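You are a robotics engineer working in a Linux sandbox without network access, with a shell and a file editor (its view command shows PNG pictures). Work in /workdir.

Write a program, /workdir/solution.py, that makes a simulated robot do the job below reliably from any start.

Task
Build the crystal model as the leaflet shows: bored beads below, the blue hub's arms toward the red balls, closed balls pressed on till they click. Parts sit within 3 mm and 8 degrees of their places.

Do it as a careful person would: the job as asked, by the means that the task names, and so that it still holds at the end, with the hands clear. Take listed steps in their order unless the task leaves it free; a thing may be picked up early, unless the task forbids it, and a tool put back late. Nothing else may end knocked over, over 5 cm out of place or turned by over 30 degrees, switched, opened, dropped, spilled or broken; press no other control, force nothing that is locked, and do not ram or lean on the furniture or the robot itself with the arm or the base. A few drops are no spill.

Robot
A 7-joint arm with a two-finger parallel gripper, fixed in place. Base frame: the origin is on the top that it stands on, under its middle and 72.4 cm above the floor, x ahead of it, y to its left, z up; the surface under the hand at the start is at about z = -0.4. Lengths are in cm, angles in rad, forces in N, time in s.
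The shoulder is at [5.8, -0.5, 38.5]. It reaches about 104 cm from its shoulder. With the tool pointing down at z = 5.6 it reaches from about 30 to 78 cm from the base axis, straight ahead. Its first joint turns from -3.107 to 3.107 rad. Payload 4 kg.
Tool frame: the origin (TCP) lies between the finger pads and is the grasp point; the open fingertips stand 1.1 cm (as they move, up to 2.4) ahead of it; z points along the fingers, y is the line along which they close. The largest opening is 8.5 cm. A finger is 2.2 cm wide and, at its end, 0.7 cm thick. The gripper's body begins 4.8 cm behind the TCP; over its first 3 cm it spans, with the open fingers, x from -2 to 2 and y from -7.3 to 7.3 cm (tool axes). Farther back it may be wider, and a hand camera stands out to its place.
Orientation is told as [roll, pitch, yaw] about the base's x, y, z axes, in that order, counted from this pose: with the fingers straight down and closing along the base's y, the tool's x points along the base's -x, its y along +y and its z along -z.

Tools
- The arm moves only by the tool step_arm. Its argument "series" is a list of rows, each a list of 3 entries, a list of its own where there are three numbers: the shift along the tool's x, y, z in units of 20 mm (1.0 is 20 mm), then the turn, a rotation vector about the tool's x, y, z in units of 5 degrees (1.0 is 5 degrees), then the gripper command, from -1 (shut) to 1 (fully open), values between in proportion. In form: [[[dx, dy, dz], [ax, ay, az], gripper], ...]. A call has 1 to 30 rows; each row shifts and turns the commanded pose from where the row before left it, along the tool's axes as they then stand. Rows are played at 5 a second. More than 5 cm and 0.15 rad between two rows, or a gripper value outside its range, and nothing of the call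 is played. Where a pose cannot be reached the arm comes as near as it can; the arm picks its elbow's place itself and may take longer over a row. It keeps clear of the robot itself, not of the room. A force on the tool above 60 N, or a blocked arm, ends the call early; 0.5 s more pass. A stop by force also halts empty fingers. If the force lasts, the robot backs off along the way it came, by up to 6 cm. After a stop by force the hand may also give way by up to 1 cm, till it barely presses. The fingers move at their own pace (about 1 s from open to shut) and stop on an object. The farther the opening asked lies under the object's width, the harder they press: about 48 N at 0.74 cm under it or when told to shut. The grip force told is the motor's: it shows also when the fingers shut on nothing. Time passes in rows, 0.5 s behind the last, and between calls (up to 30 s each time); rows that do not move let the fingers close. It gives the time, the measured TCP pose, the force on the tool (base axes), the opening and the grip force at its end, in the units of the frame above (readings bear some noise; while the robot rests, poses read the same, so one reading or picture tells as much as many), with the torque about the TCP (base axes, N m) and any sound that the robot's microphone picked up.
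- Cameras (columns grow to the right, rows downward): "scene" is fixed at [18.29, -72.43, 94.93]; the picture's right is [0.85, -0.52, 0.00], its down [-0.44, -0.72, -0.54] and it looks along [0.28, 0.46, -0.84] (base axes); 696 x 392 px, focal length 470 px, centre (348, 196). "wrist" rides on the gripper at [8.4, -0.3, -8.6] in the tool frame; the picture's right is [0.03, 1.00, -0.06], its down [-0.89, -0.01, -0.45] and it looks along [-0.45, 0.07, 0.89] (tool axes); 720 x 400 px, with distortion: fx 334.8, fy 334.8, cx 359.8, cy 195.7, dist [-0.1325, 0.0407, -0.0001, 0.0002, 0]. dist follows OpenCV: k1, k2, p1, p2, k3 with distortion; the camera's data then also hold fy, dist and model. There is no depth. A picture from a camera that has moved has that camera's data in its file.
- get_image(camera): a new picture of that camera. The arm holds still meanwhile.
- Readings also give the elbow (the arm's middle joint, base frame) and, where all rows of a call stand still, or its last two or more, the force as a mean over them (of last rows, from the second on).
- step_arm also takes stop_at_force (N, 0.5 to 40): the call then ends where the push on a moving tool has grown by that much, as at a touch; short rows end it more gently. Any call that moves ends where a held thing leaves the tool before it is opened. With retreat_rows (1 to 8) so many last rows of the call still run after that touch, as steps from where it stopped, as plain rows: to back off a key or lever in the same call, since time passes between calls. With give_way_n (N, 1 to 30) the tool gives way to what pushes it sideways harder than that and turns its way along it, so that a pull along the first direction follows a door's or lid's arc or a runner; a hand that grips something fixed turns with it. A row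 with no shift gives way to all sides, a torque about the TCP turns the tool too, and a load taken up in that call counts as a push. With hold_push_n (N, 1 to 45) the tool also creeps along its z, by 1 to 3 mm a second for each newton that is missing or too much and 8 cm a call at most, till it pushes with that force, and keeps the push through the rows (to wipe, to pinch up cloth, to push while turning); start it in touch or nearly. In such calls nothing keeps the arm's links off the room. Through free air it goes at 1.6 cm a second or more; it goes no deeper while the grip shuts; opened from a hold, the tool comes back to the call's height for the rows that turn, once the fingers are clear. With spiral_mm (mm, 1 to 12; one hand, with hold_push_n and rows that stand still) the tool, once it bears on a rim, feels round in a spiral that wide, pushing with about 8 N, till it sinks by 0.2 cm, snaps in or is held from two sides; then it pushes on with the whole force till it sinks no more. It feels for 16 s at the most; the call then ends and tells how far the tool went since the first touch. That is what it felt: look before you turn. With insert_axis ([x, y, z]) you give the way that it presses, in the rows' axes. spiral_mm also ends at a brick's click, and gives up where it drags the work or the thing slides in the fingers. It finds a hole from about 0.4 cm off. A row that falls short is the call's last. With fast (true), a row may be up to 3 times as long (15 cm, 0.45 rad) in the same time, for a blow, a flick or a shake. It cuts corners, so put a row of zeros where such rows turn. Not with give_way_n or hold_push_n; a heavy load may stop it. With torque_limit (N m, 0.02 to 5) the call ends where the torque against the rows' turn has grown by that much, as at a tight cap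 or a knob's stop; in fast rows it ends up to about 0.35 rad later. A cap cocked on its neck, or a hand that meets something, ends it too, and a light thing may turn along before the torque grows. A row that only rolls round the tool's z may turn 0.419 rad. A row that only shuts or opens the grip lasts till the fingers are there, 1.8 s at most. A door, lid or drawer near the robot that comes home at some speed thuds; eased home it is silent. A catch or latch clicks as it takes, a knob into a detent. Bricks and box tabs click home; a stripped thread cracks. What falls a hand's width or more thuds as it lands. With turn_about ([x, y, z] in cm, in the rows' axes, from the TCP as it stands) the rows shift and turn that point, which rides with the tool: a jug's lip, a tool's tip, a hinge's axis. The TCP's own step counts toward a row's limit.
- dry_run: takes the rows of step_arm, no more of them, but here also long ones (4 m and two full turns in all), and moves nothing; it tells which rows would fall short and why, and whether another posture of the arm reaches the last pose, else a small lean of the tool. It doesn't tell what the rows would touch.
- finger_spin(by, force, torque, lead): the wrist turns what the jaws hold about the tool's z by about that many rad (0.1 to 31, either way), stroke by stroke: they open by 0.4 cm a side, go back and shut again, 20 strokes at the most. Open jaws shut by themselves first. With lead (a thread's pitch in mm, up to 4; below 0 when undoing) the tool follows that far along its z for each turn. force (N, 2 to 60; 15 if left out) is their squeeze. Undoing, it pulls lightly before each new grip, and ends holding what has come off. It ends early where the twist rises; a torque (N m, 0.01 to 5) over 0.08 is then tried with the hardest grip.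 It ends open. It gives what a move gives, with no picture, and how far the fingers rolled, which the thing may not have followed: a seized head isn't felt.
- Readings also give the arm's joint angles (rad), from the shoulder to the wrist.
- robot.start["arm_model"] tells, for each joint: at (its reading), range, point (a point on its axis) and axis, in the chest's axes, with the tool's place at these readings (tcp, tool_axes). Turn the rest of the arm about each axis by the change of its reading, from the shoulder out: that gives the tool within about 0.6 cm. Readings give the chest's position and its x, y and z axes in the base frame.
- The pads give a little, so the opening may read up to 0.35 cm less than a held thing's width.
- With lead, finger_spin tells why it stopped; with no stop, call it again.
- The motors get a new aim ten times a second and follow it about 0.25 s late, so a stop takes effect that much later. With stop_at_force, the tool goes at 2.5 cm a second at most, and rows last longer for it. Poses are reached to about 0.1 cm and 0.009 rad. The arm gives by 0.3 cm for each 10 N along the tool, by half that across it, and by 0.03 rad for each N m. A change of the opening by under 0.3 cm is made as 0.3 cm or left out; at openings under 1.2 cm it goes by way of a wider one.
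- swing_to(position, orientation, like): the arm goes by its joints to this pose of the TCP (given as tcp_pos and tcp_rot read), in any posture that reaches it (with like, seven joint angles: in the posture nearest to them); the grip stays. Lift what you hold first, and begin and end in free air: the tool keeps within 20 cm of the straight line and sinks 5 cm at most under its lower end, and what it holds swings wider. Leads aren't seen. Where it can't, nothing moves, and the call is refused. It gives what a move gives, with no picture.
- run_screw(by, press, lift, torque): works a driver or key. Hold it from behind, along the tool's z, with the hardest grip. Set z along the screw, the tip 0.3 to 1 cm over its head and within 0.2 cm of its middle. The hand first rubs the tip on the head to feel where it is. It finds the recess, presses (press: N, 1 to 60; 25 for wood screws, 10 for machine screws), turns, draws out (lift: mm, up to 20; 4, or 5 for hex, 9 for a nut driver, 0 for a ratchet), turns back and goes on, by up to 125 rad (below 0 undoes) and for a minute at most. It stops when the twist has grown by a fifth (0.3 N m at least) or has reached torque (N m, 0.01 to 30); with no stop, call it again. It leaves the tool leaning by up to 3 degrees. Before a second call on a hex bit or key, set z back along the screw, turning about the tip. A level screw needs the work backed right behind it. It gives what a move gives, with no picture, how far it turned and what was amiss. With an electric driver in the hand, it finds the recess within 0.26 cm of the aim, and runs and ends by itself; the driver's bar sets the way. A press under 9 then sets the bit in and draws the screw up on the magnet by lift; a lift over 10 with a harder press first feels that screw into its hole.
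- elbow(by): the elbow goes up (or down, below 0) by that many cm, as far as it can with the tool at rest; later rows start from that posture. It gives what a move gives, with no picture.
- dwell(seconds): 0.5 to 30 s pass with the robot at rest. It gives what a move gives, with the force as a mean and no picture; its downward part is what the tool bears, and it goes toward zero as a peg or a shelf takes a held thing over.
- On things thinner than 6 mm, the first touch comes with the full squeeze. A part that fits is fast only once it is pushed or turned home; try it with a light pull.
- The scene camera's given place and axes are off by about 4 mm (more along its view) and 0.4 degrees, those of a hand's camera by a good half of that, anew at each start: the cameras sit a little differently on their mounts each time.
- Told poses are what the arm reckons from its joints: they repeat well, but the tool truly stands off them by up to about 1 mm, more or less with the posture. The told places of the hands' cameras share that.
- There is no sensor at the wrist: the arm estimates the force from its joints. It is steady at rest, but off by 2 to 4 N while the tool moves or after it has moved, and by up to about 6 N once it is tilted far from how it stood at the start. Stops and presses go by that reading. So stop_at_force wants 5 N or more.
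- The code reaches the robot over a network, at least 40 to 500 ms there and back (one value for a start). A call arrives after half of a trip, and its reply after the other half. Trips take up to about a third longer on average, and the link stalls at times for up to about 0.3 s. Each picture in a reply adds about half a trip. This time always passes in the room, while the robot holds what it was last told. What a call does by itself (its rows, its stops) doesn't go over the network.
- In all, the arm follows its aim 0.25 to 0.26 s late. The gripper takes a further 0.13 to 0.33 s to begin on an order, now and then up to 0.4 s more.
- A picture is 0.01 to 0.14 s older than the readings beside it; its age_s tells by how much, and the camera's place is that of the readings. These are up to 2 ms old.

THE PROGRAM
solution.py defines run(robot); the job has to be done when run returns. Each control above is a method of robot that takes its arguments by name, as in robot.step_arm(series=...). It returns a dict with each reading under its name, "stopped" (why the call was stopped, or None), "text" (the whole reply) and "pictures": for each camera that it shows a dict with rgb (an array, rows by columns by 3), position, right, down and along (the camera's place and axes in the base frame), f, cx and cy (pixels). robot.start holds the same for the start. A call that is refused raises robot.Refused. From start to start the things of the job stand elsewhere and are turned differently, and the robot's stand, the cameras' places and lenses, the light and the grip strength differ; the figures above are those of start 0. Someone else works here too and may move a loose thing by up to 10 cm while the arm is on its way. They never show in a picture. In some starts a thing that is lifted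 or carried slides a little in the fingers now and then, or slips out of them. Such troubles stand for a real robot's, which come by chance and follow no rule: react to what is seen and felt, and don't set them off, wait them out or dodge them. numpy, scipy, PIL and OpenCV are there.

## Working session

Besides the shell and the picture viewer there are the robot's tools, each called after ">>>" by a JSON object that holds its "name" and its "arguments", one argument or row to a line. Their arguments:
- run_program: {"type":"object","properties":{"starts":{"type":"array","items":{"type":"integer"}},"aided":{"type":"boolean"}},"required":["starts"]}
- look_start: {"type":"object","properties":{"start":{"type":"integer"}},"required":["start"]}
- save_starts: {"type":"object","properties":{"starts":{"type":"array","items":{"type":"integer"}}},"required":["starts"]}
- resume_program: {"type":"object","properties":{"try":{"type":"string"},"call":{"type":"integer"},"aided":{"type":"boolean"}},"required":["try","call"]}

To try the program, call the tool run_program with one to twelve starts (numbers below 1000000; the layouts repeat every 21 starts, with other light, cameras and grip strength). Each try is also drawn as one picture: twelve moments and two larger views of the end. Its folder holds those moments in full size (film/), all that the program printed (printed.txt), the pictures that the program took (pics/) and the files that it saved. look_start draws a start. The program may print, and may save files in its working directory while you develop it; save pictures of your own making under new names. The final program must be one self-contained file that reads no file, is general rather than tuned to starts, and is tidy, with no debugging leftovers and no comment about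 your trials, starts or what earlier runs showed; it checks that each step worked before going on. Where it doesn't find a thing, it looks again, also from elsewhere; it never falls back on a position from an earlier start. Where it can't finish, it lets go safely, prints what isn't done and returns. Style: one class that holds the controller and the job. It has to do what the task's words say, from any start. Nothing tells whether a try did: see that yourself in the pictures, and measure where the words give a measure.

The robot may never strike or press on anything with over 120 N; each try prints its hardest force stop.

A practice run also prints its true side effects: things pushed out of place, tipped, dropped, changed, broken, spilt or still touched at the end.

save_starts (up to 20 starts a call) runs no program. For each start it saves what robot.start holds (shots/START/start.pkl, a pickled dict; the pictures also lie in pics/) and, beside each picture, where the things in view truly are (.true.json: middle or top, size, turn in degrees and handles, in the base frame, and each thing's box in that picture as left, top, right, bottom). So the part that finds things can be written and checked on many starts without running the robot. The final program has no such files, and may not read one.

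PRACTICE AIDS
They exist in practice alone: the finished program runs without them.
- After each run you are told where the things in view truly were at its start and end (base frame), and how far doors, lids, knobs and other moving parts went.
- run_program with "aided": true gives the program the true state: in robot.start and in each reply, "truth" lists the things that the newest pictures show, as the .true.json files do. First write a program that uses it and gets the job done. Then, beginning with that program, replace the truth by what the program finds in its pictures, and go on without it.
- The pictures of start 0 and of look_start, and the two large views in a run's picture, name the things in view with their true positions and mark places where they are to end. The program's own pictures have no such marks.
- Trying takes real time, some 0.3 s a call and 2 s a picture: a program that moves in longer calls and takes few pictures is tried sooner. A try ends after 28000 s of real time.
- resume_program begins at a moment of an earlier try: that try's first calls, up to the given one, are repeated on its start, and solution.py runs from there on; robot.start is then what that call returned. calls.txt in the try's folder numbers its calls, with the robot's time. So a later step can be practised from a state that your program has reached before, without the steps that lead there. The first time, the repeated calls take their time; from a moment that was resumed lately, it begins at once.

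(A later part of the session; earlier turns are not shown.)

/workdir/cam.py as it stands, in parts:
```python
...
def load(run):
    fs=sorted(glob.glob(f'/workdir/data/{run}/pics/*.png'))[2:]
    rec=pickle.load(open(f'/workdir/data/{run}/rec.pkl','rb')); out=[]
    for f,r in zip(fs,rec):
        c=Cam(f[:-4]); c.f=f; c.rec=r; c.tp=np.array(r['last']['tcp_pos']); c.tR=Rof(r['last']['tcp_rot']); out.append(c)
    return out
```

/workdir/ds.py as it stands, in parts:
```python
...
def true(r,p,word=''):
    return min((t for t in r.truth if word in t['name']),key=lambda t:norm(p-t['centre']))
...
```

```bash
cd /workdir && cat src/d_arm.py; cat dev.py; cat sm.sh; cat ds.py
```

```text
# ---------------------------------------------------------------- the arm and the hand

def finger_joint(gap):
    """Where a finger hangs on its inner link (y, z in the tool frame); its tip is 4.5 ahead."""
    y = gap / 2 + 0.75
    return y, np.sqrt(5.72 ** 2 - (y - 1.27) ** 2) - 7.8


def hand_spheres(gap, camera):
    """The hand as rows of x, y, z and radius in the tool frame; the fingers come first."""
    def bar(start, end, count, radius, xs):
        return [(x, *spot, radius) for spot in np.linspace(start, end, count) for x in xs]

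    y, z = finger_joint(gap)
    crank = np.arcsin(3.73 / 5.72) - np.arcsin((y - 1.27) / 5.72) - 0.1
    knuckle = (3.06 + 3.25 * np.cos(crank), -8.4 + 3.25 * np.sin(crank))
    finger = np.array(
        bar((y - 0.4, z + 4.17), (y - 0.4, z + 1.0), 8, 0.38, (-0.76, -0.25, 0.25, 0.76))
        + bar((y + 0.15, z + 3.5), (y + 0.15, z + 0.6), 6, 0.43, (-0.4, 0.4))
        + bar((y + 0.8, z - 0.2), (y + 0.8, z - 0.2), 1, 0.65, (-0.7, 0.7))
        + bar((y + 1.75, z - 0.55), knuckle, 8, 0.65, (-0.75, 0.0, 0.75))
        + bar((y, z), (1.27, -7.8), 8, 0.65, (-1.35, -0.45, 0.45, 1.35))
        + bar((3.3, -8.3), (5.0, -8.0), 2, 1.3, (0.0,)))
    body = (bar((-1.5, -5.95), (1.5, -5.95), 5, 0.95, (-0.8, 0.0, 0.8))
            + bar((-2.2, -8.3), (2.2, -8.3), 3, 2.1, (0.0,))
            + [(*(2.6 * heading(a))[:2], -11.3, 1.3) for a in np.arange(12) * np.pi / 6]
            + bar((0, -13.8), (0, -25.0), 6, 4.0, (0.0,))
            + bar((0, -28.0), (0, -HAND_LENGTH), 2, 5.5, (0.0,))
            + [(-4.3, b, c, 1.35) for b, c in product((-0.9, 0.9), (-9.3, -11.1))]
            + bar((-3.2, -15.2), (3.2, -15.2), 4, 1.7, (4.6, 6.3))
            + [(5.2, camera[1], -11.4, 1.3), (camera[0], camera[1], camera[2] - 1.4, 2.2)])
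    return np.vstack([finger, finger * [1, -1, 1, 1], body])


def hide(view, spheres):
    """Marks what these spheres cover as out of sight."""
    offsets = spheres[:, :3] - view.position
    ahead = unit(offsets) @ view.axes[2] > 0.45
    rims = spheres[ahead, None, :3] + circle(unit(offsets[ahead]), 10) * spheres[ahead, None, 3:]
    for outline in project(view, rims):
        cv2.fillPoly(view.free, [np.round(outline).astype(np.int32)], 0)


def part_spheres(colour, centre, frame):
    """A part as rows of x, y, z and radius."""
    rows = [(0, 0, 0, RADIUS[colour])]
    if colour == "blue":
        rows += [(*(r * heading(k * np.pi / 2)), ARM_RADIUS) for k in range(4) for r in (1.5, 2, 2.5, 3)]
        rows += [(0, 0, way * z, SLEEVE_RADIUS) for way in (-1, 1) for z in (1.6, 2.3, 3)]
    rows = np.array(rows, float)
    return np.c_[centre + rows[:, :3] @ frame.T, rows[:, 3]]


def carried(spheres, positions, frames):
    """Spheres of the tool frame at each of several tool poses."""
    centres = positions[..., None, :] + spheres[:, :3] @ np.swapaxes(frames, -1, -2)
    return np.concatenate([centres, np.broadcast_to(spheres[:, 3:], centres[..., :1].shape)], axis=-1)


def wrist_and_elbow(position, frame):
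    """The wrist and the raised elbow, counted from the shoulder."""
    wrist = position - HAND_LENGTH * frame[..., 2] - SHOULDER
    span = norm(wrist, axis=-1)
    rise = np.arcsin(wrist[..., 2] / span) + np.arccos(np.clip(
        (UPPER_ARM ** 2 + span ** 2 - FOREARM ** 2) / (2 * UPPER_ARM * span), -1, 1))
    return wrist, UPPER_ARM * (np.cos(rise)[..., None] * unit(wrist * LEVEL) + np.sin(rise)[..., None] * UP)


def spin_of(position, frame):
    """The tool's turn about its z, counted from 'camera away from the robot'."""
    x = (turn(shortest_turn(frame[..., 2], -UP)) @ frame)[..., 0]
    return wrap(bearing(x) - bearing(wrist_and_elbow(position, frame)[0]))


def reachable(position, frame, slack=0.0):
    """Whether the arm takes these tool poses, elbow up, with its joints well inside their ranges."""
    wrist, elbow = wrist_and_elbow(position, frame)
    side, hinge = unit(np.cross(UP, wrist)), unit(np.cross(wrist - elbow, frame[..., 2]))
    bend, roll = angle(wrist - elbow, frame[..., 2]), angle(side, hinge)
    spin = np.abs(spin_of(position, frame))
    last = angle(np.where((roll < np.pi / 2)[..., None], -hinge, hinge), frame[..., 1])
    plain_wrist = (bend > 0.3) & (roll < 1.2 + slack) & (last < 2.75 + slack)
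    straight_wrist = (np.abs(np.sum(side * frame[..., 2], axis=-1)) < 0.2 + slack) & (spin < 1.7 + slack)
    return ((norm(wrist[..., :2], axis=-1) > 26 - 5 * slack) & (norm(wrist, axis=-1) < 72 + 5 * slack)
            & (bend < 1.85 + slack) & (spin < 2.75 + slack) & (plain_wrist | straight_wrist))


def straight_path(start, end, stride):
    """Positions and frames from just after one tool pose to another, along a line."""
    twist = turn_vector(end[1] @ start[1].T)
    count = int(max(norm(end[0] - start[0]) / stride, norm(twist) / ROW_TURN)) + 1
    shares = np.arange(1, count + 1)[:, None] / count
    return start[0] + shares * (end[0] - start[0]), turn(shares * twist) @ start[1]


def sweeping_path(start, end, stride):
    """Like straight_path, but round the robot and without winding up the last joint."""
    def coordinates(position, frame):
        wrist = wrist_and_elbow(position, frame)[0]
        lean = turn(-bearing(wrist) * UP) @ shortest_turn(-UP, frame[:, 2])
        return np.r_[bearing(wrist), norm(wrist[:2]), position[2], spin_of(position, frame), lean]

    def poses(shares):
        c = first + shares[:, None] * (last - first)
        frames = turn(c[:, :1] * UP) @ turn(c[:, 4:]) @ turn((c[:, 3:4] + np.pi) * UP) @ TOOL_DOWN
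        positions = SHOULDER + c[:, 1:2] * heading(c[:, 0]) + HAND_LENGTH * frames[..., 2]
        return positions * LEVEL + c[:, 2:3] * UP, frames

    first, last, fine = coordinates(*start), coordinates(*end), np.linspace(0, 1, 60)
    positions, frames = poses(fine)
    twists = norm(turn_vector(frames[1:] @ np.swapaxes(frames[:-1], 1, 2)), axis=1)
    steps = np.maximum(norm(np.diff(positions, axis=0), axis=1), twists * ROW_SHIFT / ROW_TURN) / stride
    effort = np.r_[0, np.cumsum(steps + 1e-9)]
    return poses(np.interp(np.linspace(0, effort[-1], int(effort[-1]) + 2)[1:], effort, fine))


def approach(position, frame):
    """The way out from a grasp on the table: the pose itself, a little higher, and well back."""
    return [(position, frame), (position + UP, frame), (position + UP - 5 * frame[..., 2], frame)]


def tool_frames(yaws, pitches, twists):
    """Tool frames for all these angles (in degrees) about the vertical, the closing line and the tool's z."""
    angles = np.array(list(product(yaws, pitches, twists)), float)
    angles = angles[(angles[:, 1] != 0) | (angles[:, 2] == 0)]
    return Rotation.from_euler("ZYZ", angles, degrees=True).as_matrix() @ TOOL_DOWN


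VIEW_FRAMES = tool_frames(range(0, 360, 20), range(0, 61, 12), range(0, 360, 20))
LEVEL_GRASPS = tool_frames(range(0, 360, 9), range(-24, 25, 8), [0])
ALL_GRASPS = tool_frames(range(0, 360, 9), range(-64, 65, 8), range(-30, 31, 15))


def box_distance(points, middle, frame, half):
    outside = np.abs((points - middle) @ frame) - half
    return norm(np.maximum(outside, 0), axis=-1) + np.minimum(outside.max(axis=-1), 0)


def gaps_to(blocks, spheres, limit=4.0):
    """How far each sphere is from the nearest block, up to the limit. Blocks are boxes with rounded edges."""
    x, y, z, radii = rows = np.ascontiguousarray(spheres.reshape(-1, 4).T)
    gaps = np.full(len(x), limit)
    for middle, frame, half, rounding in blocks:
        extent = np.abs(frame) @ half + rounding + limit
        near = np.flatnonzero((z - radii < middle[2] + extent[2]) & (np.abs(x - middle[0]) - radii < extent[0])
                              & (np.abs(y - middle[1]) - radii < extent[1]))
        if len(near):
            distance = box_distance(rows[:3, near].T, middle, frame, half) - rounding - radii[near]
            gaps[near] = np.minimum(gaps[near], distance)
    return gaps.reshape(spheres.shape[:-1])


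def upright_block(foot, height, half=(0, 0), rounding=0.0, yaw=0.0):
    return np.asarray(foot) + height / 2 * UP, turn(yaw * UP), np.r_[half, height / 2], rounding


def ball_blocks(spheres):
    return [(row[:3], np.eye(3), np.zeros(3), row[3]) for row in spheres]


ROBOT_STAND = [
    upright_block((1.5, 4.5, 6.5), 4.2, half=(10.5, 17.5), rounding=1.0),
    upright_block((6, 0, 10), 30, rounding=6.5),
    upright_block((-6, 16.5, 10), 90, rounding=4.0),
] + [upright_block((0, 0, -2), 9, half=(11.3, 3), yaw=k * np.pi / 6) for k in range(6)]


def roomiest(costs, gaps_of, least):
    """Yields the candidates that have the least gap, cheapest first; crowding counts as cost."""
    order = np.argsort(costs)[:np.isfinite(costs).sum()]
    for first in range(0, len(order), 160):
        batch = order[first:first + 160]
        gaps = gaps_of(batch)
        crowding = 0.02 * np.exp(-2 * np.maximum(gaps, 0)).sum(axis=1)
        for k in np.argsort(costs[batch] + crowding):
            if gaps[k].min() > least:
                yield batch[k]
"""Development wrapper: logs every call and, when aided, compares with the truth."""
import sys, time, traceback, pickle, builtins, os
import numpy as np
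from numpy.linalg import norm
import core as K
np.set_printoptions(precision=2,suppress=True,linewidth=220)
STD=['stopped','text','clock','tcp_pos','tcp_rot','ft_force','wrist_torque','finger_gap','grasp_force','joint angles','elbow',"joints allow a turn about the tool's z of",'chest position','chest axes','truth','pictures','mean force']
def main(robot,job=None):
    LOG=open('log.txt','w'); depth=[0]; REC=open('rec.pkl','wb'); stack=[]
    def log(*a): print('  '*depth[0],*a,file=LOG,flush=True)
    class R:
        start=robot.start; Refused=robot.Refused; truth=robot.start.get('truth'); n=0
        def step_arm(s,series,**kw):
            o=robot.step_arm(series=series,**kw); s.n+=1
            log('#%d'%s.n,'t%.0f'%o['clock'],len(series),o['tcp_pos'],o['tcp_rot'],'F',o['ft_force'],'g',o['finger_gap'],o['grasp_force'],'q',np.round(o['joint angles'],1) if len(series)>4 and not kw else '',('STOP '+o['stopped'][:110]) if o['stopped'] else '',{k:v for k,v in o.items() if k not in STD} or '')
            return o
        def dry_run(s,series):
            o=robot.dry_run(series=series); s.n+=1
            if 'row' in str(o.get('would fall short')) or s.n<4: log('#%d DRY'%s.n,len(series),{k:v for k,v in o.items() if k not in STD},o['text'][:200])
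            return o
        def get_image(s,camera):
            o=robot.get_image(camera=camera); s.n+=1; s.truth=o.get('truth'); log('#%d img'%s.n,camera)
            pickle.dump(dict(n=s.n,cam=camera,reading={k:v for k,v in b.reading.items() if k not in('pictures','truth')},truth=s.truth,held=b.held and (b.held.colour,b.held.centre,b.held.frame),built=list(b.built),mount=b.mount,base=b.base,table=b.table,gains=b.gains,camera=b.camera,stack=list(stack)),REC); REC.flush()
            return o
        def __getattr__(s,name):
            def f(**kw):
                s.n+=1; o=getattr(robot,name)(**kw); log('#%d'%s.n,name,kw,o.get('tcp_pos'),o.get('joint angles'),o.get('stopped')); return o
            return f
    r=R()
    def true(p,word=''):
        th=[t for t in r.truth or [] if word in t['name']]
        if not th: return ''
        t=min(th,key=lambda t:norm(np.array(t['centre'])-p))
        return 'TRUE %s err %s yaw %s tilt %s'%(t['name'],p-t['centre'],t['yaw'],t['tilt'])
    def show(a):
        if isinstance(a,K.Record):
            if hasattr(a,'sightings'): return '<%s %s n%d hole %s d%d f%d>'%(a.colour,a.centre,len(a.sightings),None if a.hole is None else round(np.degrees(K.angle(a.hole,K.UP))),a.doubts,a.failures)
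            return 'view'
        if isinstance(a,np.ndarray): return str(a) if a.size<8 else 'z'+str(a[:,2]) if a.shape==(3,3) else 'arr'
        if isinstance(a,float): return '%.2f'%a
        return str(a) if isinstance(a,(str,int,tuple,bool,np.bool_,type(None))) else type(a).__name__
    def after(s,name):
        if name=='survey':
            log('mount',s.mount.round(3).tolist(),'table %.2f'%s.table,'base',s.base,'leaflet',s.leaflet,'boards',s.boards,'spots',len(s.spots))
            for p in s.parts: log(show(p))
        if name=='track_base': log('BASE',s.base[:3],'%.2f'%np.degrees(s.base[3]),true(s.base[:3]+7.2*K.UP,'base'))
        if name in('measure_load','pick') and s.held:
            p,f=s.pose(); log('LOAD',s.held.centre,'lean %.0f'%np.degrees(K.angle(f[:,2],-K.UP)),true(p+f@s.held.centre,s.held.colour))
        if name=='settle':
            p,f=s.pose(); log('AT',p+f@s.held.centre,true(p+f@s.held.centre,s.held.colour))
        if name=='put_down': log('PUT',show(s.parts[-1]),true(s.parts[-1].centre,s.parts[-1].colour))
        if name=='add': c,rod,h=s.built[-1]; log('ADDED',s.built[-1],true(s.place_of(rod,h),c),'cpu %.0f'%time.process_time())
    class B(K.CrystalBuilder): pass
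    QUIET='__init__ pose rows follow move grip route place_of blocks gaps in_line_of_sight picture look loose_sightings notice has_gone sweep agreed_balls check_load grasps set_downs release_height scene_spots build travel recover'.split()
    def wrap(name,f):
        def g(s,*a,**kw):
            log('>',name,*[show(x) for x in a]); depth[0]+=1; stack.append(name)
            try: o=f(s,*a,**kw)
            except RuntimeError as e: log('!!',e); raise
            finally: depth[0]-=1; stack.pop()
            if o is not None and name!='look_at' or o is None and name=='look_at': log('<',name,show(o))
            after(s,name); return o
        return g
    for name,f in vars(K.CrystalBuilder).items():
        if callable(f) and name not in QUIET and not getattr(f,'__code__').co_flags&32: setattr(B,name,wrap(name,f))
    fb=K.fit_base
    def fit_base(*a,**kw):
        o=fb(*a,**kw); log('fit_base d',o[0][:3]-a[1][:3],'%.2f'%np.degrees(o[0][3]-a[1][3]),'share %.2f'%o[1]); return o
    K.fit_base=fit_base
    K.print=lambda *a:(log('PRINT',*a),builtins.print(*a) if 'trouble' not in str(a) else 0)
    b=B(r)
    try: job(b,log,true) if job else b.build()
    except Exception: log(traceback.format_exc()); print(traceback.format_exc()[-700:])
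    log('END built',len(b.built),'cpu %.0f'%time.process_time())
#!/bin/sh
# summary of a run's log
grep -E "^ *(BASE|fit_base|ADDED|PUT|!!|PRINT|END|> restage|> search|> inspect|Trace|\w*Error)|heard|STOP|DRY.*short|^     LOAD" runs/$1/log.txt | cut -c1-${2:-170}
import core as K, numpy as np, pickle, glob, json, cv2
from numpy.linalg import norm
from scipy.spatial.transform import Rotation as Rot
np.set_printoptions(precision=2,suppress=True,linewidth=200)
def recs(run):
    f=open(run+'/rec.pkl','rb'); out=[]
    while True:
        try: out.append(K.Record(**pickle.load(f)))
        except EOFError: break
    fs=sorted(glob.glob(run+'/pics/*.png'),key=lambda p:int(p.split('/')[-1].split('_')[0]))[2:]
    for r,p in zip(out,fs):
        r.file=p; r.run=run; r.p=np.array(r.reading['tcp_pos']); r.R=Rot.from_euler('xyz',r.reading['tcp_rot']).as_matrix()@K.TOOL_DOWN
    return out[:len(fs)]
def view(r,mount=None):
    d=json.load(open(r.file[:-4]+'.json')); d['rgb']=cv2.imread(r.file)[:,:,::-1]
    v=K.make_view(d,r.gains[r.cam])
    if r.cam=='wrist':
        K.correct_mount(v,r.mount if mount is None else mount); K.hide(v,K.carried(K.hand_spheres(r.reading['finger_gap'],r.camera),r.p,r.R))
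    return v
def true(r,p,word=''):
    return min((t for t in r.truth if word in t['name']),key=lambda t:norm(p-t['centre']))
def sheet(ims,cols,name='v/m.png'):
    h,w=ims[0].shape[:2]; rows=-(-len(ims)//cols); S=np.zeros((rows*h,cols*w,3),np.uint8)
    for k,i in enumerate(ims): S[k//cols*h:k//cols*h+i.shape[0],k%cols*w:k%cols*w+i.shape[1]]=i
    cv2.imwrite(name,S[:,:,::-1])
def outline(v,c,R,n=40):
    d=c-v.position; L=norm(d); return K.project(v,c+K.circle(d/L,n)*R*L/np.sqrt(L*L-R*R))
```

```bash
cd /workdir && cat -n src/e_builder.py | sed -n 1,330p
```

```text
     1	
     2	
     3	# ---------------------------------------------------------------- the job
     4	
     5	class CrystalBuilder:
     6	    """The controller and the job. A step that fails raises RuntimeError and is tried anew."""
     7	
     8	    def __init__(self, robot):
     9	        self.robot, self.reading = robot, robot.start
    10	        self.aim, self.gap, self.clicked = self.pose(), FULL_GAP, False
    11	        pictures, (position, frame) = robot.start["pictures"], self.aim
    12	        self.gains = {name: white_gains(np.asarray(p["rgb"])) for name, p in pictures.items()}
    13	        self.camera = (pictures["wrist"]["position"] - position) @ frame
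    14	        self.sight = np.asarray(pictures["wrist"]["along"]) @ frame
    15	        self.mount = np.zeros(7)
    16	        self.table, self.base, self.leaflet, self.boards = 0.0, None, None, []
    17	        self.parts, self.built, self.held, self.spots = [], [], None, None
    18	
    19	    # ------------------------------------------------------------ moving
    20	
    21	    def pose(self):
    22	        frame = Rotation.from_euler("xyz", self.reading["tcp_rot"]).as_matrix() @ TOOL_DOWN
    23	        return np.array(self.reading["tcp_pos"], float), frame
    24	
    25	    def rows(self, poses):
    26	        rows, (here, facing) = [], self.aim
    27	        for position, frame in poses:
    28	            shift, twist = (position - here) @ facing, np.degrees(turn_vector(facing.T @ frame))
    29	            rows.append([(shift / 2).tolist(), (twist / 5).tolist(), 2 * self.gap / FULL_GAP - 1])
    30	            here, facing = position, frame
    31	        return rows
    32	
    33	    def follow(self, path, **options):
    34	        """Plays a path and tells whether it ran to its end. The aim tracks the commanded pose."""
    35	        poses = list(zip(*path))
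    36	        for first in range(0, len(poses), 30):
    37	            chunk = poses[first:first + 30]
    38	            self.reading = self.robot.step_arm(series=self.rows(chunk), **options)
    39	            (goal, facing), (position, frame) = chunk[-1], self.pose()
    40	            twist, stopped = turn_vector(frame @ facing.T), bool(self.reading["stopped"])
    41	            if stopped:
    42	                way = unit(goal - self.aim[0])
    43	                goal = goal + way * ((position - goal) @ way)
    44	            trust = 1.0 if norm(position - goal) > 0.8 or norm(twist) > 0.05 else 0.25
    45	            self.aim = goal + trust * (position - goal), turn(trust * twist) @ facing
    46	            self.clicked |= any(sound in str(self.reading.get("heard")) for sound in ("snap", "click"))
    47	            self.check_load()
    48	            if stopped:
    49	                return False
    50	        return True
    51	
    52	    def move(self, position, frame=None, stride=2.5, **options):
    53	        goal = position, self.aim[1] if frame is None else frame
    54	        return self.follow(straight_path(self.aim, goal, stride), **options)
    55	
    56	    def grip(self, gap):
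    57	        self.gap = float(min(gap, FULL_GAP))
    58	        self.move(*self.aim)
    59	
    60	    def route(self, goal):
    61	        """Paths that lead to the goal clear of everything, no higher than they must be; or None."""
    62	        for height in (0, 10, 15, 20, 24, 28, 32, 36, 42):
    63	            start, end = ((p + max(self.table + height - p[2], 0) * UP, f) for p, f in (self.aim, goal))
    64	            sweep = sweeping_path(start, end, 1.5)
    65	            if not reachable(*sweep, slack=0.25).all() or self.gaps(*sweep).min() < 2.2:
    66	                continue
    67	            if all(self.gaps(*straight_path(low, high, 1.0)).min() > min(self.gaps(*low).min() - 0.3, 0.3)
    68	                   for low, high in ((self.aim, start), (goal, end))):
    69	                rise, sink = ([straight_path(a, b, 3.0)] if norm(a[0] - b[0]) > 0 else []
    70	                              for a, b in ((self.aim, start), (end, goal)))
    71	                return rise + [sweeping_path(start, end, ROW_SHIFT)] + sink
    72	        return None
    73	
    74	    def travel(self, goal, onward=()):
    75	        """Goes to the goal if there is a way, and if the arm can go on from there through more poses."""
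    76	        paths = self.route(goal)
    77	        if paths is None:
    78	            return False
    79	        poses = [pose for path in paths for pose in list(zip(*path))[::-len(path[0]) // 8][::-1]]
    80	        if self.robot.dry_run(series=self.rows(poses + list(onward))).get("would fall short"):
    81	            return False
    82	        if not all(self.follow(path) for path in paths):
    83	            raise RuntimeError("the arm was stopped on its way")
    84	        return True
    85	
    86	    # ------------------------------------------------------------ the room
    87	
    88	    def place_of(self, rod, height):
    89	        return placed(self.base, [(*rod, height)])[0]
    90	
    91	    def blocks(self, without=None):
    92	        """Everything the hand has to keep clear of."""
    93	        blocks = ROBOT_STAND + [upright_block((self.table - 50) * UP, 50, half=(200, 200))]
    94	        if self.base is None:
    95	            return blocks + [upright_block(-UP, LEAFLET_LENGTH * np.sin(LEAFLET_SLOPE), half=(200, 200))]
    96	        blocks.append(upright_block(self.base[:3], PLATE_TOP, (PLATE_HALF + 0.1,) * 2, yaw=self.base[3]))
    97	        for rod, tip in TIP.items():
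    98	            blocks.append(upright_block(self.place_of(rod, 0), tip - 0.2, rounding=ROD_RADIUS))
    99	        for board in self.boards:
   100	            blocks.append(upright_block(board[:3], BOARD_TOP, np.add(BOARD_HALF, 0.25), yaw=board[3]))
   101	            blocks += [upright_block(foot, 3.1, rounding=0.4) for foot in placed(board, [(*p, 0) for p in PEGS])]
   102	        if self.leaflet:
   103	            foot, half_width = self.leaflet
   104	            frame = turn(foot[3] * UP) @ turn([LEAFLET_SLOPE, 0, 0])
   105	            half = np.array([half_width, LEAFLET_LENGTH / 2, 9.0])
   106	            blocks.append((foot[:3] + frame @ (half * [0, 1, -1]), frame, half, 0.8))
   107	        for colour, rod, height in self.built:
   108	            blocks += ball_blocks(part_spheres(colour, self.place_of(rod, height), turn(self.base[3] * UP)))
   109	        for part in self.parts:
   110	            if part is not without:
   111	                blocks += ball_blocks(part_spheres(part.colour, part.centre, part.frame))
   112	        return blocks
   113	
   114	    def gaps(self, positions, frames, gap=None, without=None):
   115	        """Clearances of hand and forearm at these poses: as it is now, or empty and opened to a gap."""
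   116	        spheres = hand_spheres(self.reading["finger_gap"] if gap is None else gap, self.camera)
   117	        if self.held and gap is None:
   118	            spheres = np.vstack([spheres, part_spheres(self.held.colour, self.held.centre, self.held.frame)])
   119	        wrist, elbow = wrist_and_elbow(positions, frames)
   120	        forearm = SHOULDER + np.moveaxis(np.linspace(wrist, elbow, 7), 0, -2)
   121	        forearm = np.insert(forearm, 3, 5.5, axis=-1)
   122	        return gaps_to(self.blocks(without), np.concatenate([carried(spheres, positions, frames), forearm], -2))
   123	
   124	    def in_line_of_sight(self, eyes, target, without=None):
   125	        way = eyes - target
   126	        steps = np.minimum(np.arange(3.0, 45.0, 1.0)[:, None], norm(way, axis=-1)[..., None, None])
   127	        spheres = np.insert(target + steps * unit(way)[..., None, :], 3, 0.0, axis=-1)
   128	        solid = [block for block in self.blocks(without) if block[3] + block[2].min() > 0.55]
   129	        return gaps_to(solid, spheres, limit=1.0).min(axis=-1) > 0.5
   130	
   131	    # ------------------------------------------------------------ looking
   132	
   133	    def picture(self, camera="wrist"):
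   134	        view = make_view(self.robot.get_image(camera=camera)["pictures"][camera], self.gains[camera])
   135	        if camera == "wrist":
   136	            correct_mount(view, self.mount)
   137	            hide(view, carried(hand_spheres(self.reading["finger_gap"], self.camera), *self.pose()))
   138	        return view
   139	
   140	    def look(self):
   141	        view = self.picture()
   142	        if self.base is not None:
   143	            self.notice(view)
   144	        return view
   145	
   146	    def look_at(self, target, side, slant, distance):
   147	        """Takes a picture from about this side (a bearing) and slant from above; None if there is no way."""
   148	        frames = np.tile(VIEW_FRAMES, (3, 1, 1))
   149	        distances = distance * np.repeat([1.0, 1.25, 1.6], len(VIEW_FRAMES))
   150	        eyes = target - distances[:, None] * (frames @ self.sight)
   151	        positions = eyes - frames @ self.camera
   152	        costs = (angle(eyes - target, np.cos(slant) * UP + np.sin(slant) * heading(side))
   153	                 + 0.2 * angle(frames[..., 2], -UP) + 0.6 * distances / distance
   154	                 + 0.04 * np.abs(spin_of(positions, frames) - spin_of(*self.aim)))
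   155	        costs[~reachable(positions, frames)] = np.inf
   156	        if self.gap < FULL_GAP and not self.held and self.gaps(*self.aim, FULL_GAP).min() > 1:
   157	            self.grip(FULL_GAP)
   158	        choices = (k for k in roomiest(costs, lambda k: self.gaps(positions[k], frames[k]), 2.6)
   159	                   if self.base is None or self.in_line_of_sight(eyes[k], target))
   160	        if any(self.travel((positions[k], frames[k])) for k in islice(choices, 0, 24, 3)):
   161	            return self.look()
   162	        return None
   163	
   164	    def loose_sightings(self, view, rim):
   165	        """Balls in the picture whose sizes fit their lying on the table or a board."""
   166	        sightings = [seen for colour in RADIUS for seen in find_spheres(view, colour)]
   167	        return [seen for seen in sightings if seen.rim > (0.3 if seen.colour == "blue" else rim)
   168	                and abs(seen.centre[2] - self.table - 3) < 2.2 + 0.06 * seen.distance]
   169	
   170	    def notice(self, view):
   171	        """Brings the list of loose parts up to date with a picture."""
   172	        sightings = self.loose_sightings(view, 0.4)
   173	        for part in list(self.parts):
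   174	            near = [s for s in sightings if s.colour == part.colour and miss(s, part.centre) < 1.2]
   175	            if near:
   176	                seen = min(near, key=lambda s: miss(s, part.centre))
   177	                sightings = [s for s in sightings if s is not seen]
   178	                add_sighting(part, seen)
   179	            elif self.has_gone(view, part):
   180	                self.parts = [p for p in self.parts if p is not part]
   181	        for seen in sightings:
   182	            fixed = any(miss(seen, self.place_of(rod, height)) < 1.2 for _, rod, height in self.built)
   183	            if not fixed and seen.distance < 60 and self.in_line_of_sight(view.position, seen.centre):
   184	                self.parts.append(new_part(seen.colour, seen.centre))
   185	                add_sighting(self.parts[-1], seen)
   186	
   187	    def has_gone(self, view, part):
   188	        disc = part.centre + 0.7 * circle(unit(part.centre - view.position), 8)
   189	        return (norm(part.centre - view.position) < 60 and in_sight(view, disc).all()
   190	                and sample(view.masks[part.colour], project(view, disc)).mean() < 0.2
   191	                and self.in_line_of_sight(view.position, part.centre, part))
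   192	
   193	    def scene_spots(self):
   194	        """Rough places of the balls that the fixed camera shows."""
   195	        view = self.picture("scene")
   196	        return [at_height(view, seen.ray, self.table + 2) for seen in self.loose_sightings(view, 0.55)]
   197	
   198	    def sweep(self, spots, turned):
   199	        """Pictures of the whole strip that these spots lie in, each from another side."""
   200	        middle = np.mean(spots, axis=0)
   201	        along = np.linalg.svd((spots - middle) * LEVEL)[2][0]
   202	        along = along * np.sign(along @ middle)
   203	        reach = (spots - middle) @ along
   204	        stations = np.linspace(reach.min() + 2, reach.max() - 2, 7)
   205	        for station, side, slant in zip(stations, (3.1, 4.4, 5.5, 1.2, 2.4, 4.2, 3.1), (0.5, 0.7, 0.2) * 3):
   206	            view = self.look_at(middle + station * along, bearing(along) + side + turned, slant, 42)
   207	            if view:
   208	                yield view
   209	
   210	    def survey(self):
   211	        """Calibrates the hand camera and finds the table, the base, the boards, the leaflet and the parts."""
   212	        views = []
   213	        for turned in (0.0, 1.0, -1.0):
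   214	            spots = self.scene_spots()
   215	            if len(spots) < 5:
   216	                spots = list(50 * heading(np.array([-1.0, 0.0, 1.0]) + 0.5 * turned))
   217	            views += self.sweep(np.array(spots), turned)
   218	            groups = self.agreed_balls(views)
   219	            if len(groups) < 5:
   220	                continue
   221	            self.mount = calibrate(groups)
   222	            for view in views:
   223	                correct_mount(view, self.mount)
   224	            self.table = table_height(self.agreed_balls(views))
   225	            base, self.leaflet = find_base(views, self.table), find_leaflet(views, self.table)
   226	            self.boards = find_boards(views, self.table)
   227	            if base is not None and (turned < 0 or self.leaflet and len(self.boards) == 2):
   228	                self.base = base
   229	                for view in views:
   230	                    self.notice(view)
   231	                self.spots = spots_among([p.centre for p in self.parts if len(p.sightings) > 1], self.table)
   232	                return
   233	        raise RuntimeError("the base was not found")
   234	
   235	    def agreed_balls(self, views):
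   236	        sightings = [s for view in views for s in self.loose_sightings(view, 0.65) if s.colour != "blue"]
   237	        return [group for group in group_sightings(sightings) if len(group) > 1]
   238	
   239	    def search(self, colour):
   240	        """Looks for parts that are not on the list: where the fixed camera shows one, then everywhere."""
   241	        def count():
   242	            return sum(part.colour == colour for part in self.parts)
   243	
   244	        known = count()
   245	        for spot in self.scene_spots():
   246	            if all(norm(spot - part.centre) > 3.5 for part in self.parts):
   247	                self.look_at(spot, bearing(-spot), 0.3, 30)
   248	        for turned in (0.0, 1.5):
   249	            if count() <= known:
   250	                any(count() > known for _ in self.sweep(self.spots, turned))
   251	        return count() > known
   252	
   253	    def inspect(self, part, slant, count):
   254	        """Looks at a part from several sides, till it is well placed and, from low down, shows a hole."""
   255	        side = bearing(part.centre - SHOULDER)
   256	        for turned in (0.9, -0.9, 2.4, -2.4)[:count]:
   257	            self.look_at(part.centre, side + turned, slant, 21)
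   258	            if not any(p is part for p in self.parts):
   259	                raise RuntimeError("a part is not where it was")
   260	            if well_seen(part) and (count < 4 or part.hole is not None):
   261	                return
   262	
   263	    def track_base(self, views):
   264	        """Fits the base anew, since it slides easily; if it isn't where it was, finds it again."""
   265	        pose, share = fit_base(views, self.base)
   266	        if share > 0.3 and norm(pose[:3] - self.base[:3]) < 1:
   267	            self.base = np.r_[pose[:2], 0.7 * self.base[2] + 0.3 * pose[2], pose[3]]
   268	            return
   269	        old, self.base = self.base, None
   270	        try:
   271	            views = [self.look_at(old[:3], bearing(old) + side, 0.4, 44) for side in (-1.5, 0.0, 1.5)]
   272	            pose = find_base([view for view in views if view], self.table)
   273	            if pose is not None:
   274	                old = np.r_[pose[:3], old[3] + wrap(pose[3] - old[3], np.pi / 2)]
   275	        finally:
   276	            self.base = old
   277	        raise RuntimeError("the base has moved")
   278	
   279	    # ------------------------------------------------------------ handling parts
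   280	
   281	    def check_load(self):
   282	        if self.held and self.reading["finger_gap"] < grip_width(self.held.colour) - 0.7:
   283	            self.held = None
   284	            raise RuntimeError("the part slipped out of the fingers")
   285	
   286	    def measure_load(self, view):
   287	        """Sees where the held part sits in the fingers now."""
   288	        (position, frame), held = self.pose(), self.held
   289	        expected = position + frame @ held.centre
   290	        seen = sphere_near(view, held.colour, expected)
   291	        if seen is None:
   292	            seen = min(find_spheres(view, held.colour), key=lambda s: norm(s.centre - expected), default=None)
   293	        if seen and norm(seen.centre - expected) < 3:
   294	            held.centre = (seen.centre - position) @ frame
   295	
   296	    def grasps(self, part, frames, then=np.eye(3)):
   297	        """Yields grasps (position, frame), best first, that stay clear of the table when turned afterwards."""
   298	        target, width = part.centre, grip_width(part.colour)
   299	        if part.colour == "blue":
   300	            frames = part.frame @ frames[np.abs(frames[:, 2, 1]) < 0.01]
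   301	            target = target + SLEEVE_GRIP * part.frame[:, 2]
   302	        lifts = np.repeat([0.0, 0.2, 0.45, 0.7], len(frames))
   303	        frames = np.tile(frames, (4, 1, 1))
   304	        positions = target + lifts[:, None] * UP - GRIP_DEPTH * frames[..., 2]
   305	        costs = (angle(frames[..., 2], -UP) ** 2 + angle(frames[..., 2] @ then.T, -UP) ** 2 + lifts
   306	                 + 1.5 * np.abs(frames[:, 2, 1]) + 0.03 * np.abs(spin_of(positions, frames)))
   307	        costs[~reachable(positions, frames)] = np.inf
   308	        hand = hand_spheres(width, self.camera)
   309	
   310	        def room(k):
   311	            turned = carried(hand, (positions[k] - part.centre) @ then.T, then @ frames[k])
   312	            return np.hstack([self.gaps(positions[k], frames[k], width + OPENING),
   313	                              self.gaps(positions[k], frames[k], width, part)[:, :len(hand)],
   314	                              turned[..., 2] - turned[..., 3] + resting_height(part.colour)])
   315	
   316	        for k in roomiest(costs, room, 0.2):
   317	            _, low, back = approach(positions[k], frames[k])
   318	            way = straight_path(low, back, 1.0)
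   319	            load = part_spheres(part.colour, (part.centre - positions[k]) @ frames[k], frames[k].T @ part.frame)
   320	            if (self.gaps(*way, width + OPENING).min() > 0.25 and reachable(*back, slack=0.1)
   321	                    and gaps_to(self.blocks(part), carried(load, *way)).min() > -0.1):
   322	                yield positions[k], frames[k]
   323	
   324	    def pick(self, part, grasps):
   325	        """Takes the part with the first grasp that the arm can get to; tells whether there was one."""
   326	        width, planned = grip_width(part.colour), part.centre
   327	        for position, frame in islice(grasps, 8):
   328	            poses = approach(position, frame)
   329	            if self.travel(poses[2], poses[1::-1]):
   330	                break
```

```bash
cd /workdir && cat -n src/e_builder.py | sed -n 330,700p
```

```text
   330	                break
   331	        else:
   332	            return False
   333	        view = self.look()
   334	        if part.seen_from is not view.position or norm(part.centre - planned) > 0.35:
   335	            raise RuntimeError("a part is not where it was")
   336	        (position, _), (low, _), (back, _) = approach(position + part.centre - planned, frame)
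   337	        self.grip(width + OPENING)
   338	        if not (self.move(low, stop_at_force=9) and self.move(position, stop_at_force=9)):
   339	            if norm(self.pose()[0] - position) > 0.3:
   340	                self.move(back)
   341	                raise RuntimeError("the fingers met something")
   342	        self.grip(0.0)
   343	        if abs(self.reading["finger_gap"] - width) > 0.5:
   344	            self.grip(width + OPENING)
   345	            self.move(back)
   346	            raise RuntimeError("the fingers missed the part")
   347	        position, frame = self.pose()
   348	        self.parts = [p for p in self.parts if p is not part]
   349	        self.held = new_part(part.colour, (part.centre - position) @ frame * [1, 0, 1], frame.T @ part.frame,
   350	                             part.doubts)
   351	        self.move(low)
   352	        self.move(back)
   353	        return True
   354	
   355	    def set_downs(self, colour, centre, frame):
   356	        """Yields tool poses, turned only about the vertical, that set a held part on a free spot."""
   357	        spots = self.spots[gaps_to(self.blocks(), np.insert(self.spots + 5 * UP, 3, 1.0, axis=1)) > 3.95]
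   358	        frames = np.tile(turn(np.radians(np.arange(0, 360, 20))[:, None] * UP) @ frame, (len(spots), 1, 1))
   359	        spots = np.repeat(spots, 18, axis=0)
   360	        positions = spots + resting_height(colour) * UP - frames @ centre
   361	        costs = (np.abs(norm((spots - SHOULDER) * LEVEL, axis=1) - 48) / 22) ** 4
   362	        costs += 0.03 * np.abs(spin_of(positions, frames))
   363	        costs[~reachable(positions, frames, slack=-0.1) | (costs > 1)] = np.inf
   364	        gap = grip_width(colour) + OPENING
   365	        for k in roomiest(costs, lambda k: self.gaps(positions[k] + 0.6 * UP, frames[k], gap), 0.5):
   366	            _, low, back = approach(positions[k], frames[k])
   367	            if self.gaps(*straight_path(low, back, 1.0), gap).min() > 1:
   368	                yield positions[k], frames[k]
   369	
   370	    def put_down(self, frame):
   371	        """Sets the held part on a free spot, with the tool leaning as this frame does."""
   372	        held = self.held
   373	        for position, frame in islice(self.set_downs(held.colour, held.centre, frame), 12):
   374	            poses = approach(position, frame)
   375	            if self.travel(poses[2], poses[1::-1]):
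   376	                break
   377	        else:
   378	            raise RuntimeError("there is no room to set the part down")
   379	        planned = held.centre
   380	        self.measure_load(self.look())
   381	        (position, _), (low, _), (back, _) = approach(position + frame @ (planned - held.centre), frame)
   382	        self.move(low)
   383	        self.move(position - 0.3 * UP, stride=0.15, stop_at_force=5)
   384	        position, frame = self.pose()
   385	        self.held = None
   386	        self.parts.append(new_part(held.colour, position + frame @ held.centre, frame @ held.frame, held.doubts))
   387	        self.grip(grip_width(held.colour) + OPENING)
   388	        self.move(low)
   389	        self.move(back)
   390	        self.look()
   391	
   392	    def restage(self, part):
   393	        """Moves a part to a free spot within easy reach, and turns it as far toward upright as can be."""
   394	        for share in (1.0, 0.0) if part.colour == "blue" else (1.0, 0.7, 0.5, 0.33, 0.0):
   395	            then = turn(share * shortest_turn(part.frame[:, 2], UP))
   396	            grasps = (grasp for grasp in islice(self.grasps(part, ALL_GRASPS, then), 30) if next(
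   397	                self.set_downs(part.colour, (part.centre - grasp[0]) @ grasp[1], then @ grasp[1]), None))
   398	            if self.pick(part, grasps):
   399	                self.put_down(then @ self.pose()[1])
   400	                return
   401	        raise RuntimeError(f"no grasp reaches a {part.colour} part")
   402	
   403	    def next_part(self, colour, kind):
   404	        """The loose part that is most likely to be of this kind, with the way it should stand."""
   405	        def tilt(part):
   406	            return np.pi if part.hole is None else angle(part.hole, UP)
   407	
   408	        def cost(part):
   409	            unfit = {"bead": 4 * (tilt(part) > 0.25) + 4 * (part.hole is None) * (1 + 9 * part.examined),
   410	                     "ball": 4 * (part.hole is not None), "hub": 0}[kind]
   411	            return unfit + 3 * part.doubts + part.failures + norm(part.centre - self.base[:3]) / 100
   412	
   413	        wanted = sum(len(rods) for c, _, rods, _ in STEPS if c == colour) - sum(b[0] == colour for b in self.built)
   414	        parts = [part for part in self.parts if part.colour == colour]
   415	        if len(parts) < wanted and min(map(cost, parts), default=9) > 4:
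   416	            self.search(colour)
   417	        part = min((part for part in self.parts if part.colour == colour), key=cost, default=None)
   418	        if part is None:
   419	            raise RuntimeError(f"no {colour} {kind} was found")
   420	        return part
   421	
   422	    def fetch(self, colour, kind):
   423	        """Ends with an upright part of this kind in the fingers."""
   424	        for _ in range(12):
   425	            part = self.next_part(colour, kind)
   426	            part.failures += 1
   427	            if kind != "hub" and part.hole is None and not part.examined and (kind == "bead" or part.doubts):
   428	                self.inspect(part, 1.2, 4)
   429	                part.examined = True
   430	                continue
   431	            if not well_seen(part):
   432	                self.inspect(part, 0.6, 3)
   433	            part.frame = self.stance(part, kind)
   434	            if part.frame[2, 2] > 0.999 and self.pick(part, self.grasps(part, LEVEL_GRASPS)):
   435	                return
   436	            self.restage(part)
   437	        raise RuntimeError(f"no {colour} {kind} could be stood upright")
   438	
   439	    def stance(self, part, kind):
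   440	        """The part's frame; its z has to point up for the part to go on a rod."""
   441	        if kind == "hub":
   442	            frame = fit_hub(part.views, part.centre)
   443	            return fit_hub(part.views, part.centre, upright=True) if frame[2, 2] > 0.95 else frame
   444	        if part.hole is None or kind == "bead" and angle(part.hole, UP) < 0.25:
   445	            return np.eye(3)
   446	        return turn(shortest_turn(UP, -part.hole))
   447	
   448	    # ------------------------------------------------------------ building
   449	
   450	    def release_height(self, kind, rod, height):
   451	        """A bead is let go where the rod's tip comes near the palm; it slides the rest of the way."""
   452	        return TIP[rod] - self.held.centre[2] - 4.5 if kind == "bead" else height
   453	
   454	    def hover(self, kind, rod, height):
   455	        """Brings the held part over its rod, with the hand turned so that it fits between the others."""
   456	        held = self.held
   457	        yaws = self.base[3] + np.radians(np.arange(0, 360, 90 if kind == "hub" else 5))
   458	        frames = turn(yaws[:, None] * UP) @ held.frame.T
   459	        lowest = self.release_height(kind, rod, height)
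   460	        positions = self.place_of(rod, lowest) - frames @ held.centre
   461	        top = HIGH + resting_height(held.colour) + 3 - lowest
   462	        costs = 0.05 * np.abs(spin_of(positions, frames) - spin_of(*self.aim))
   463	        costs[~(reachable(positions, frames) & reachable(positions + top * UP, frames))] = np.inf
   464	        gap = grip_width(held.colour) + RELEASE
   465	
   466	        def room(k):
   467	            return np.min([self.gaps(positions[k] + z * UP, frames[k], gap) for z in range(0, 7, 2)], axis=0)
   468	
   469	        for k in islice(roomiest(costs, room, 0.15), 12):
   470	            if self.travel((positions[k] + top * UP, frames[k]), [(positions[k], frames[k])]):
   471	                return frames[k]
   472	        raise RuntimeError("the hand does not fit over the rod")
   473	
   474	    def settle(self, position, frame):
   475	        for _ in range(4):
   476	            self.move(position, frame)
   477	            actual, facing = self.pose()
   478	            if norm((actual - position + (facing - frame) @ self.held.centre)[:2]) < 0.05:
   479	                return
   480	
   481	    def thread(self, kind, rod, height):
   482	        """Slides the held part down its rod, feeling about for the hole if need be."""
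   483	        frame, held = self.hover(kind, rod, height), self.held
   484	        touch = TIP[rod] + resting_height(held.colour)
   485	        view = self.look()
   486	        self.track_base([view])
   487	        for nudge in [np.zeros(3)] * 2 + list(0.2 * circle(UP, 4)):
   488	            self.measure_load(view)
   489	            foot = self.place_of(rod, 0) + nudge - frame @ held.centre
   490	            self.settle(foot + (touch + 0.5) * UP, frame)
   491	            self.move(foot + (touch - 1.1) * UP, frame, stride=0.2, stop_at_force=6)
   492	            if self.pose()[0][2] - foot[2] < touch - 0.7:
   493	                self.move(foot + self.release_height(kind, rod, height) * UP, frame, stop_at_force=7)
   494	                return
   495	            self.move(foot + (touch + 1) * UP)
   496	            view = self.picture()
   497	        held.doubts += 1
   498	        raise RuntimeError("the part does not go on its rod")
   499	
   500	    def press(self):
   501	        """Pushes straight down, harder and harder, till the ball clicks; tells whether it did."""
   502	        for _ in range(12):
   503	            force = np.array(self.reading["ft_force"], float)
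   504	            if self.clicked or force[2] > 51:
   505	                break
   506	            self.move(self.aim[0] + 0.02 * force * LEVEL - min(0.5, (57 - force[2]) / 35) * UP)
   507	        self.move(self.pose()[0])
   508	        return self.clicked
   509	
   510	    def is_seated(self, view, colour, rod, height):
   511	        place = self.place_of(rod, height)
   512	        seen = sphere_near(view, colour, place)
   513	        return seen is not None and miss(seen, place) < 0.35
   514	
   515	    def add(self, colour, kind, rod, height):
   516	        """Fetches one part and puts it in its place."""
   517	        self.fetch(colour, kind)
   518	        self.clicked = False
   519	        self.thread(kind, rod, height)
   520	        clicked = kind != "ball" or self.press()
   521	        self.held = None
   522	        self.built.append((colour, rod, height))
   523	        self.grip(grip_width(colour) + RELEASE)
   524	        self.move(self.aim[0] * LEVEL + (self.base[2] + HIGH + 6) * UP)
   525	        if not self.is_seated(self.look(), colour, rod, height) or not clicked:
   526	            print("not seated", colour, rod, height)
   527	
   528	    def recover(self):
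   529	        """After a failed step: sets down what is held and opens the hand in free air."""
   530	        if self.held:
   531	            self.put_down(turn(shortest_turn(self.aim[1] @ self.held.frame[:, 2], UP)) @ self.aim[1])
   532	
   533	    def build(self):
   534	        self.survey()
   535	        for colour, kind, rods, height in STEPS:
   536	            for rod in rods:
   537	                for _ in range(6):
   538	                    try:
   539	                        self.recover()
   540	                        self.add(colour, kind, rod, height)
   541	                        break
   542	                    except RuntimeError as trouble:
   543	                        print("trouble:", trouble)
   544	                else:
   545	                    return
   546	
   547	
   548	def run(robot):
   549	    CrystalBuilder(robot).build()
```

View /workdir/start0/pics/000_scene.png

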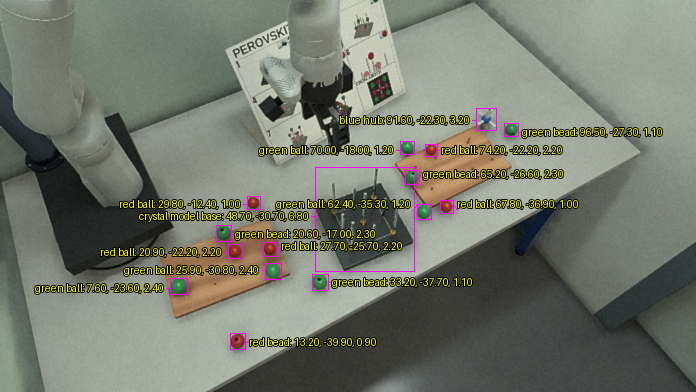

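```bash
cd /workdir && ls runs data shots | head -100; cat solution.py; ls data/010_start8 data/010_start8/film; python3 -c "
import json;d=json.load(open([f for f in __import__('glob').glob('shots/13/pics/*.true.json')][0]));print(json.dumps(d)[:1800])"
```

```text
data:
005_start0
006_start0
007_start0
007_start1
007_start14
007_start2
007_start3
007_start8
008_start0
010_start0
010_start1
010_start12
010_start13
010_start14
010_start18
010_start2
010_start8

runs:
002_start1
004_start0
005_start0
006_start0
007_start0
007_start1
007_start14
007_start2
007_start3
007_start8
008_start0
009_start5
010_start0
010_start1
010_start12
010_start13
010_start14
010_start18
010_start2
010_start8

shots:
0
1
10
11
12
13
14
15
16
18
19
2
20
21
22
23
24
25
26
27
28
29
3
30
31
32
33
34
35
36
37
38
39
4
5
6
7
8
9
import sys; sys.path.insert(0,'/workdir')
import dev
def run(robot): dev.main(robot)
data/010_start8:
calls.txt
film
film.png
log.txt
pics
printed.txt
rec.pkl
solution.py

data/010_start8/film:
00_0s.png
01_38s.png
02_61s.png
03_98s.png
04_139s.png
05_175s.png
06_243s.png
07_301s.png
08_414s.png
09_569s.png
10_632s.png
11_704s.png
{"time_s": 0.0, "things": [{"name": "crystal model base", "centre": [52.8, -17.0, 7.0], "size": [17.0, 17.0, 14.4], "yaw": -52.0, "tilt": 0, "foot_top_z": [-0.2, 14.2], "box": [-1, 156, 181, 307]}, {"name": "green bead", "centre": [41.1, -0.5, 1.3], "size": [3.4, 3.4, 3.1], "yaw": -90.0, "tilt": 0, "foot_top_z": [-0.2, 2.9], "box": [167, 153, 192, 176]}, {"name": "green bead", "centre": [15.4, -30.9, 1.3], "size": [3.4, 3.4, 3.1], "yaw": 25.0, "tilt": 0, "foot_top_z": [-0.2, 2.9]}, {"name": "green bead", "centre": [48.0, -4.4, 1.3], "size": [3.4, 3.4, 3.1], "yaw": 114.0, "tilt": 0, "foot_top_z": [-0.2, 2.9], "box": [157, 193, 180, 214]}, {"name":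 "green bead", "centre": [67.9, -3.0, 2.5], "size": [3.4, 3.4, 3.1], "yaw": 105.0, "tilt": 0, "foot_top_z": [1.0, 4.1], "box": [189, 290, 199, 300]}, {"name": "red bead", "centre": [35.8, -3.6, 1.1], "size": [3.0, 3.0, 2.7], "yaw": 90.0, "tilt": 0, "foot_top_z": [-0.2, 2.5], "box": [143, 118, 166, 140]}, {"name": "blue hub", "centre": [82.1, -2.2, 4.6], "size": [6.6, 6.6, 7.2], "yaw": 62.0, "tilt": 0, "foot_top_z": [1.0, 8.1], "box": [221, 357, 230, 363]}, {"name": "green ball", "centre": [30.6, -29.1, 1.4], "size": [3.4, 3.4, 3.3], "yaw": -78.0, "tilt": 0, "foot_top_z": [-0.2, 3.0], "box": [-2, 80, 19, 104]}, {"name": "green ball", "centre": [36.5, -24.2, 1.4], "size": [3.4, 3.4, 3.3], "yaw": 133.0, "tilt": 0, "foot_top_z": [-0.2, 3.0], "box": [31, 121, 62, 143]}, {"name": "green ball", "centre": [77.9, 6.2, 2.6], "size": [3.4, 3.4, 3.3], "yaw": 114.0, "tilt": 0, "foot_top_z": [1.0, 4.2], "box": [244, 331, 262, 349]}, {"name": "green ball", "centre": [81.9, -16.7, 1.4], "size": [3.4, 3.4, 3.3], "yaw": -116.0, "tilt": 0, "foot_top_z": [-0.2, 3.0]}, {"name": "red ball", "centre": [10.0, -26.4, 1.2], "size": [3.0, 3.0, 2.9], "yaw"
```

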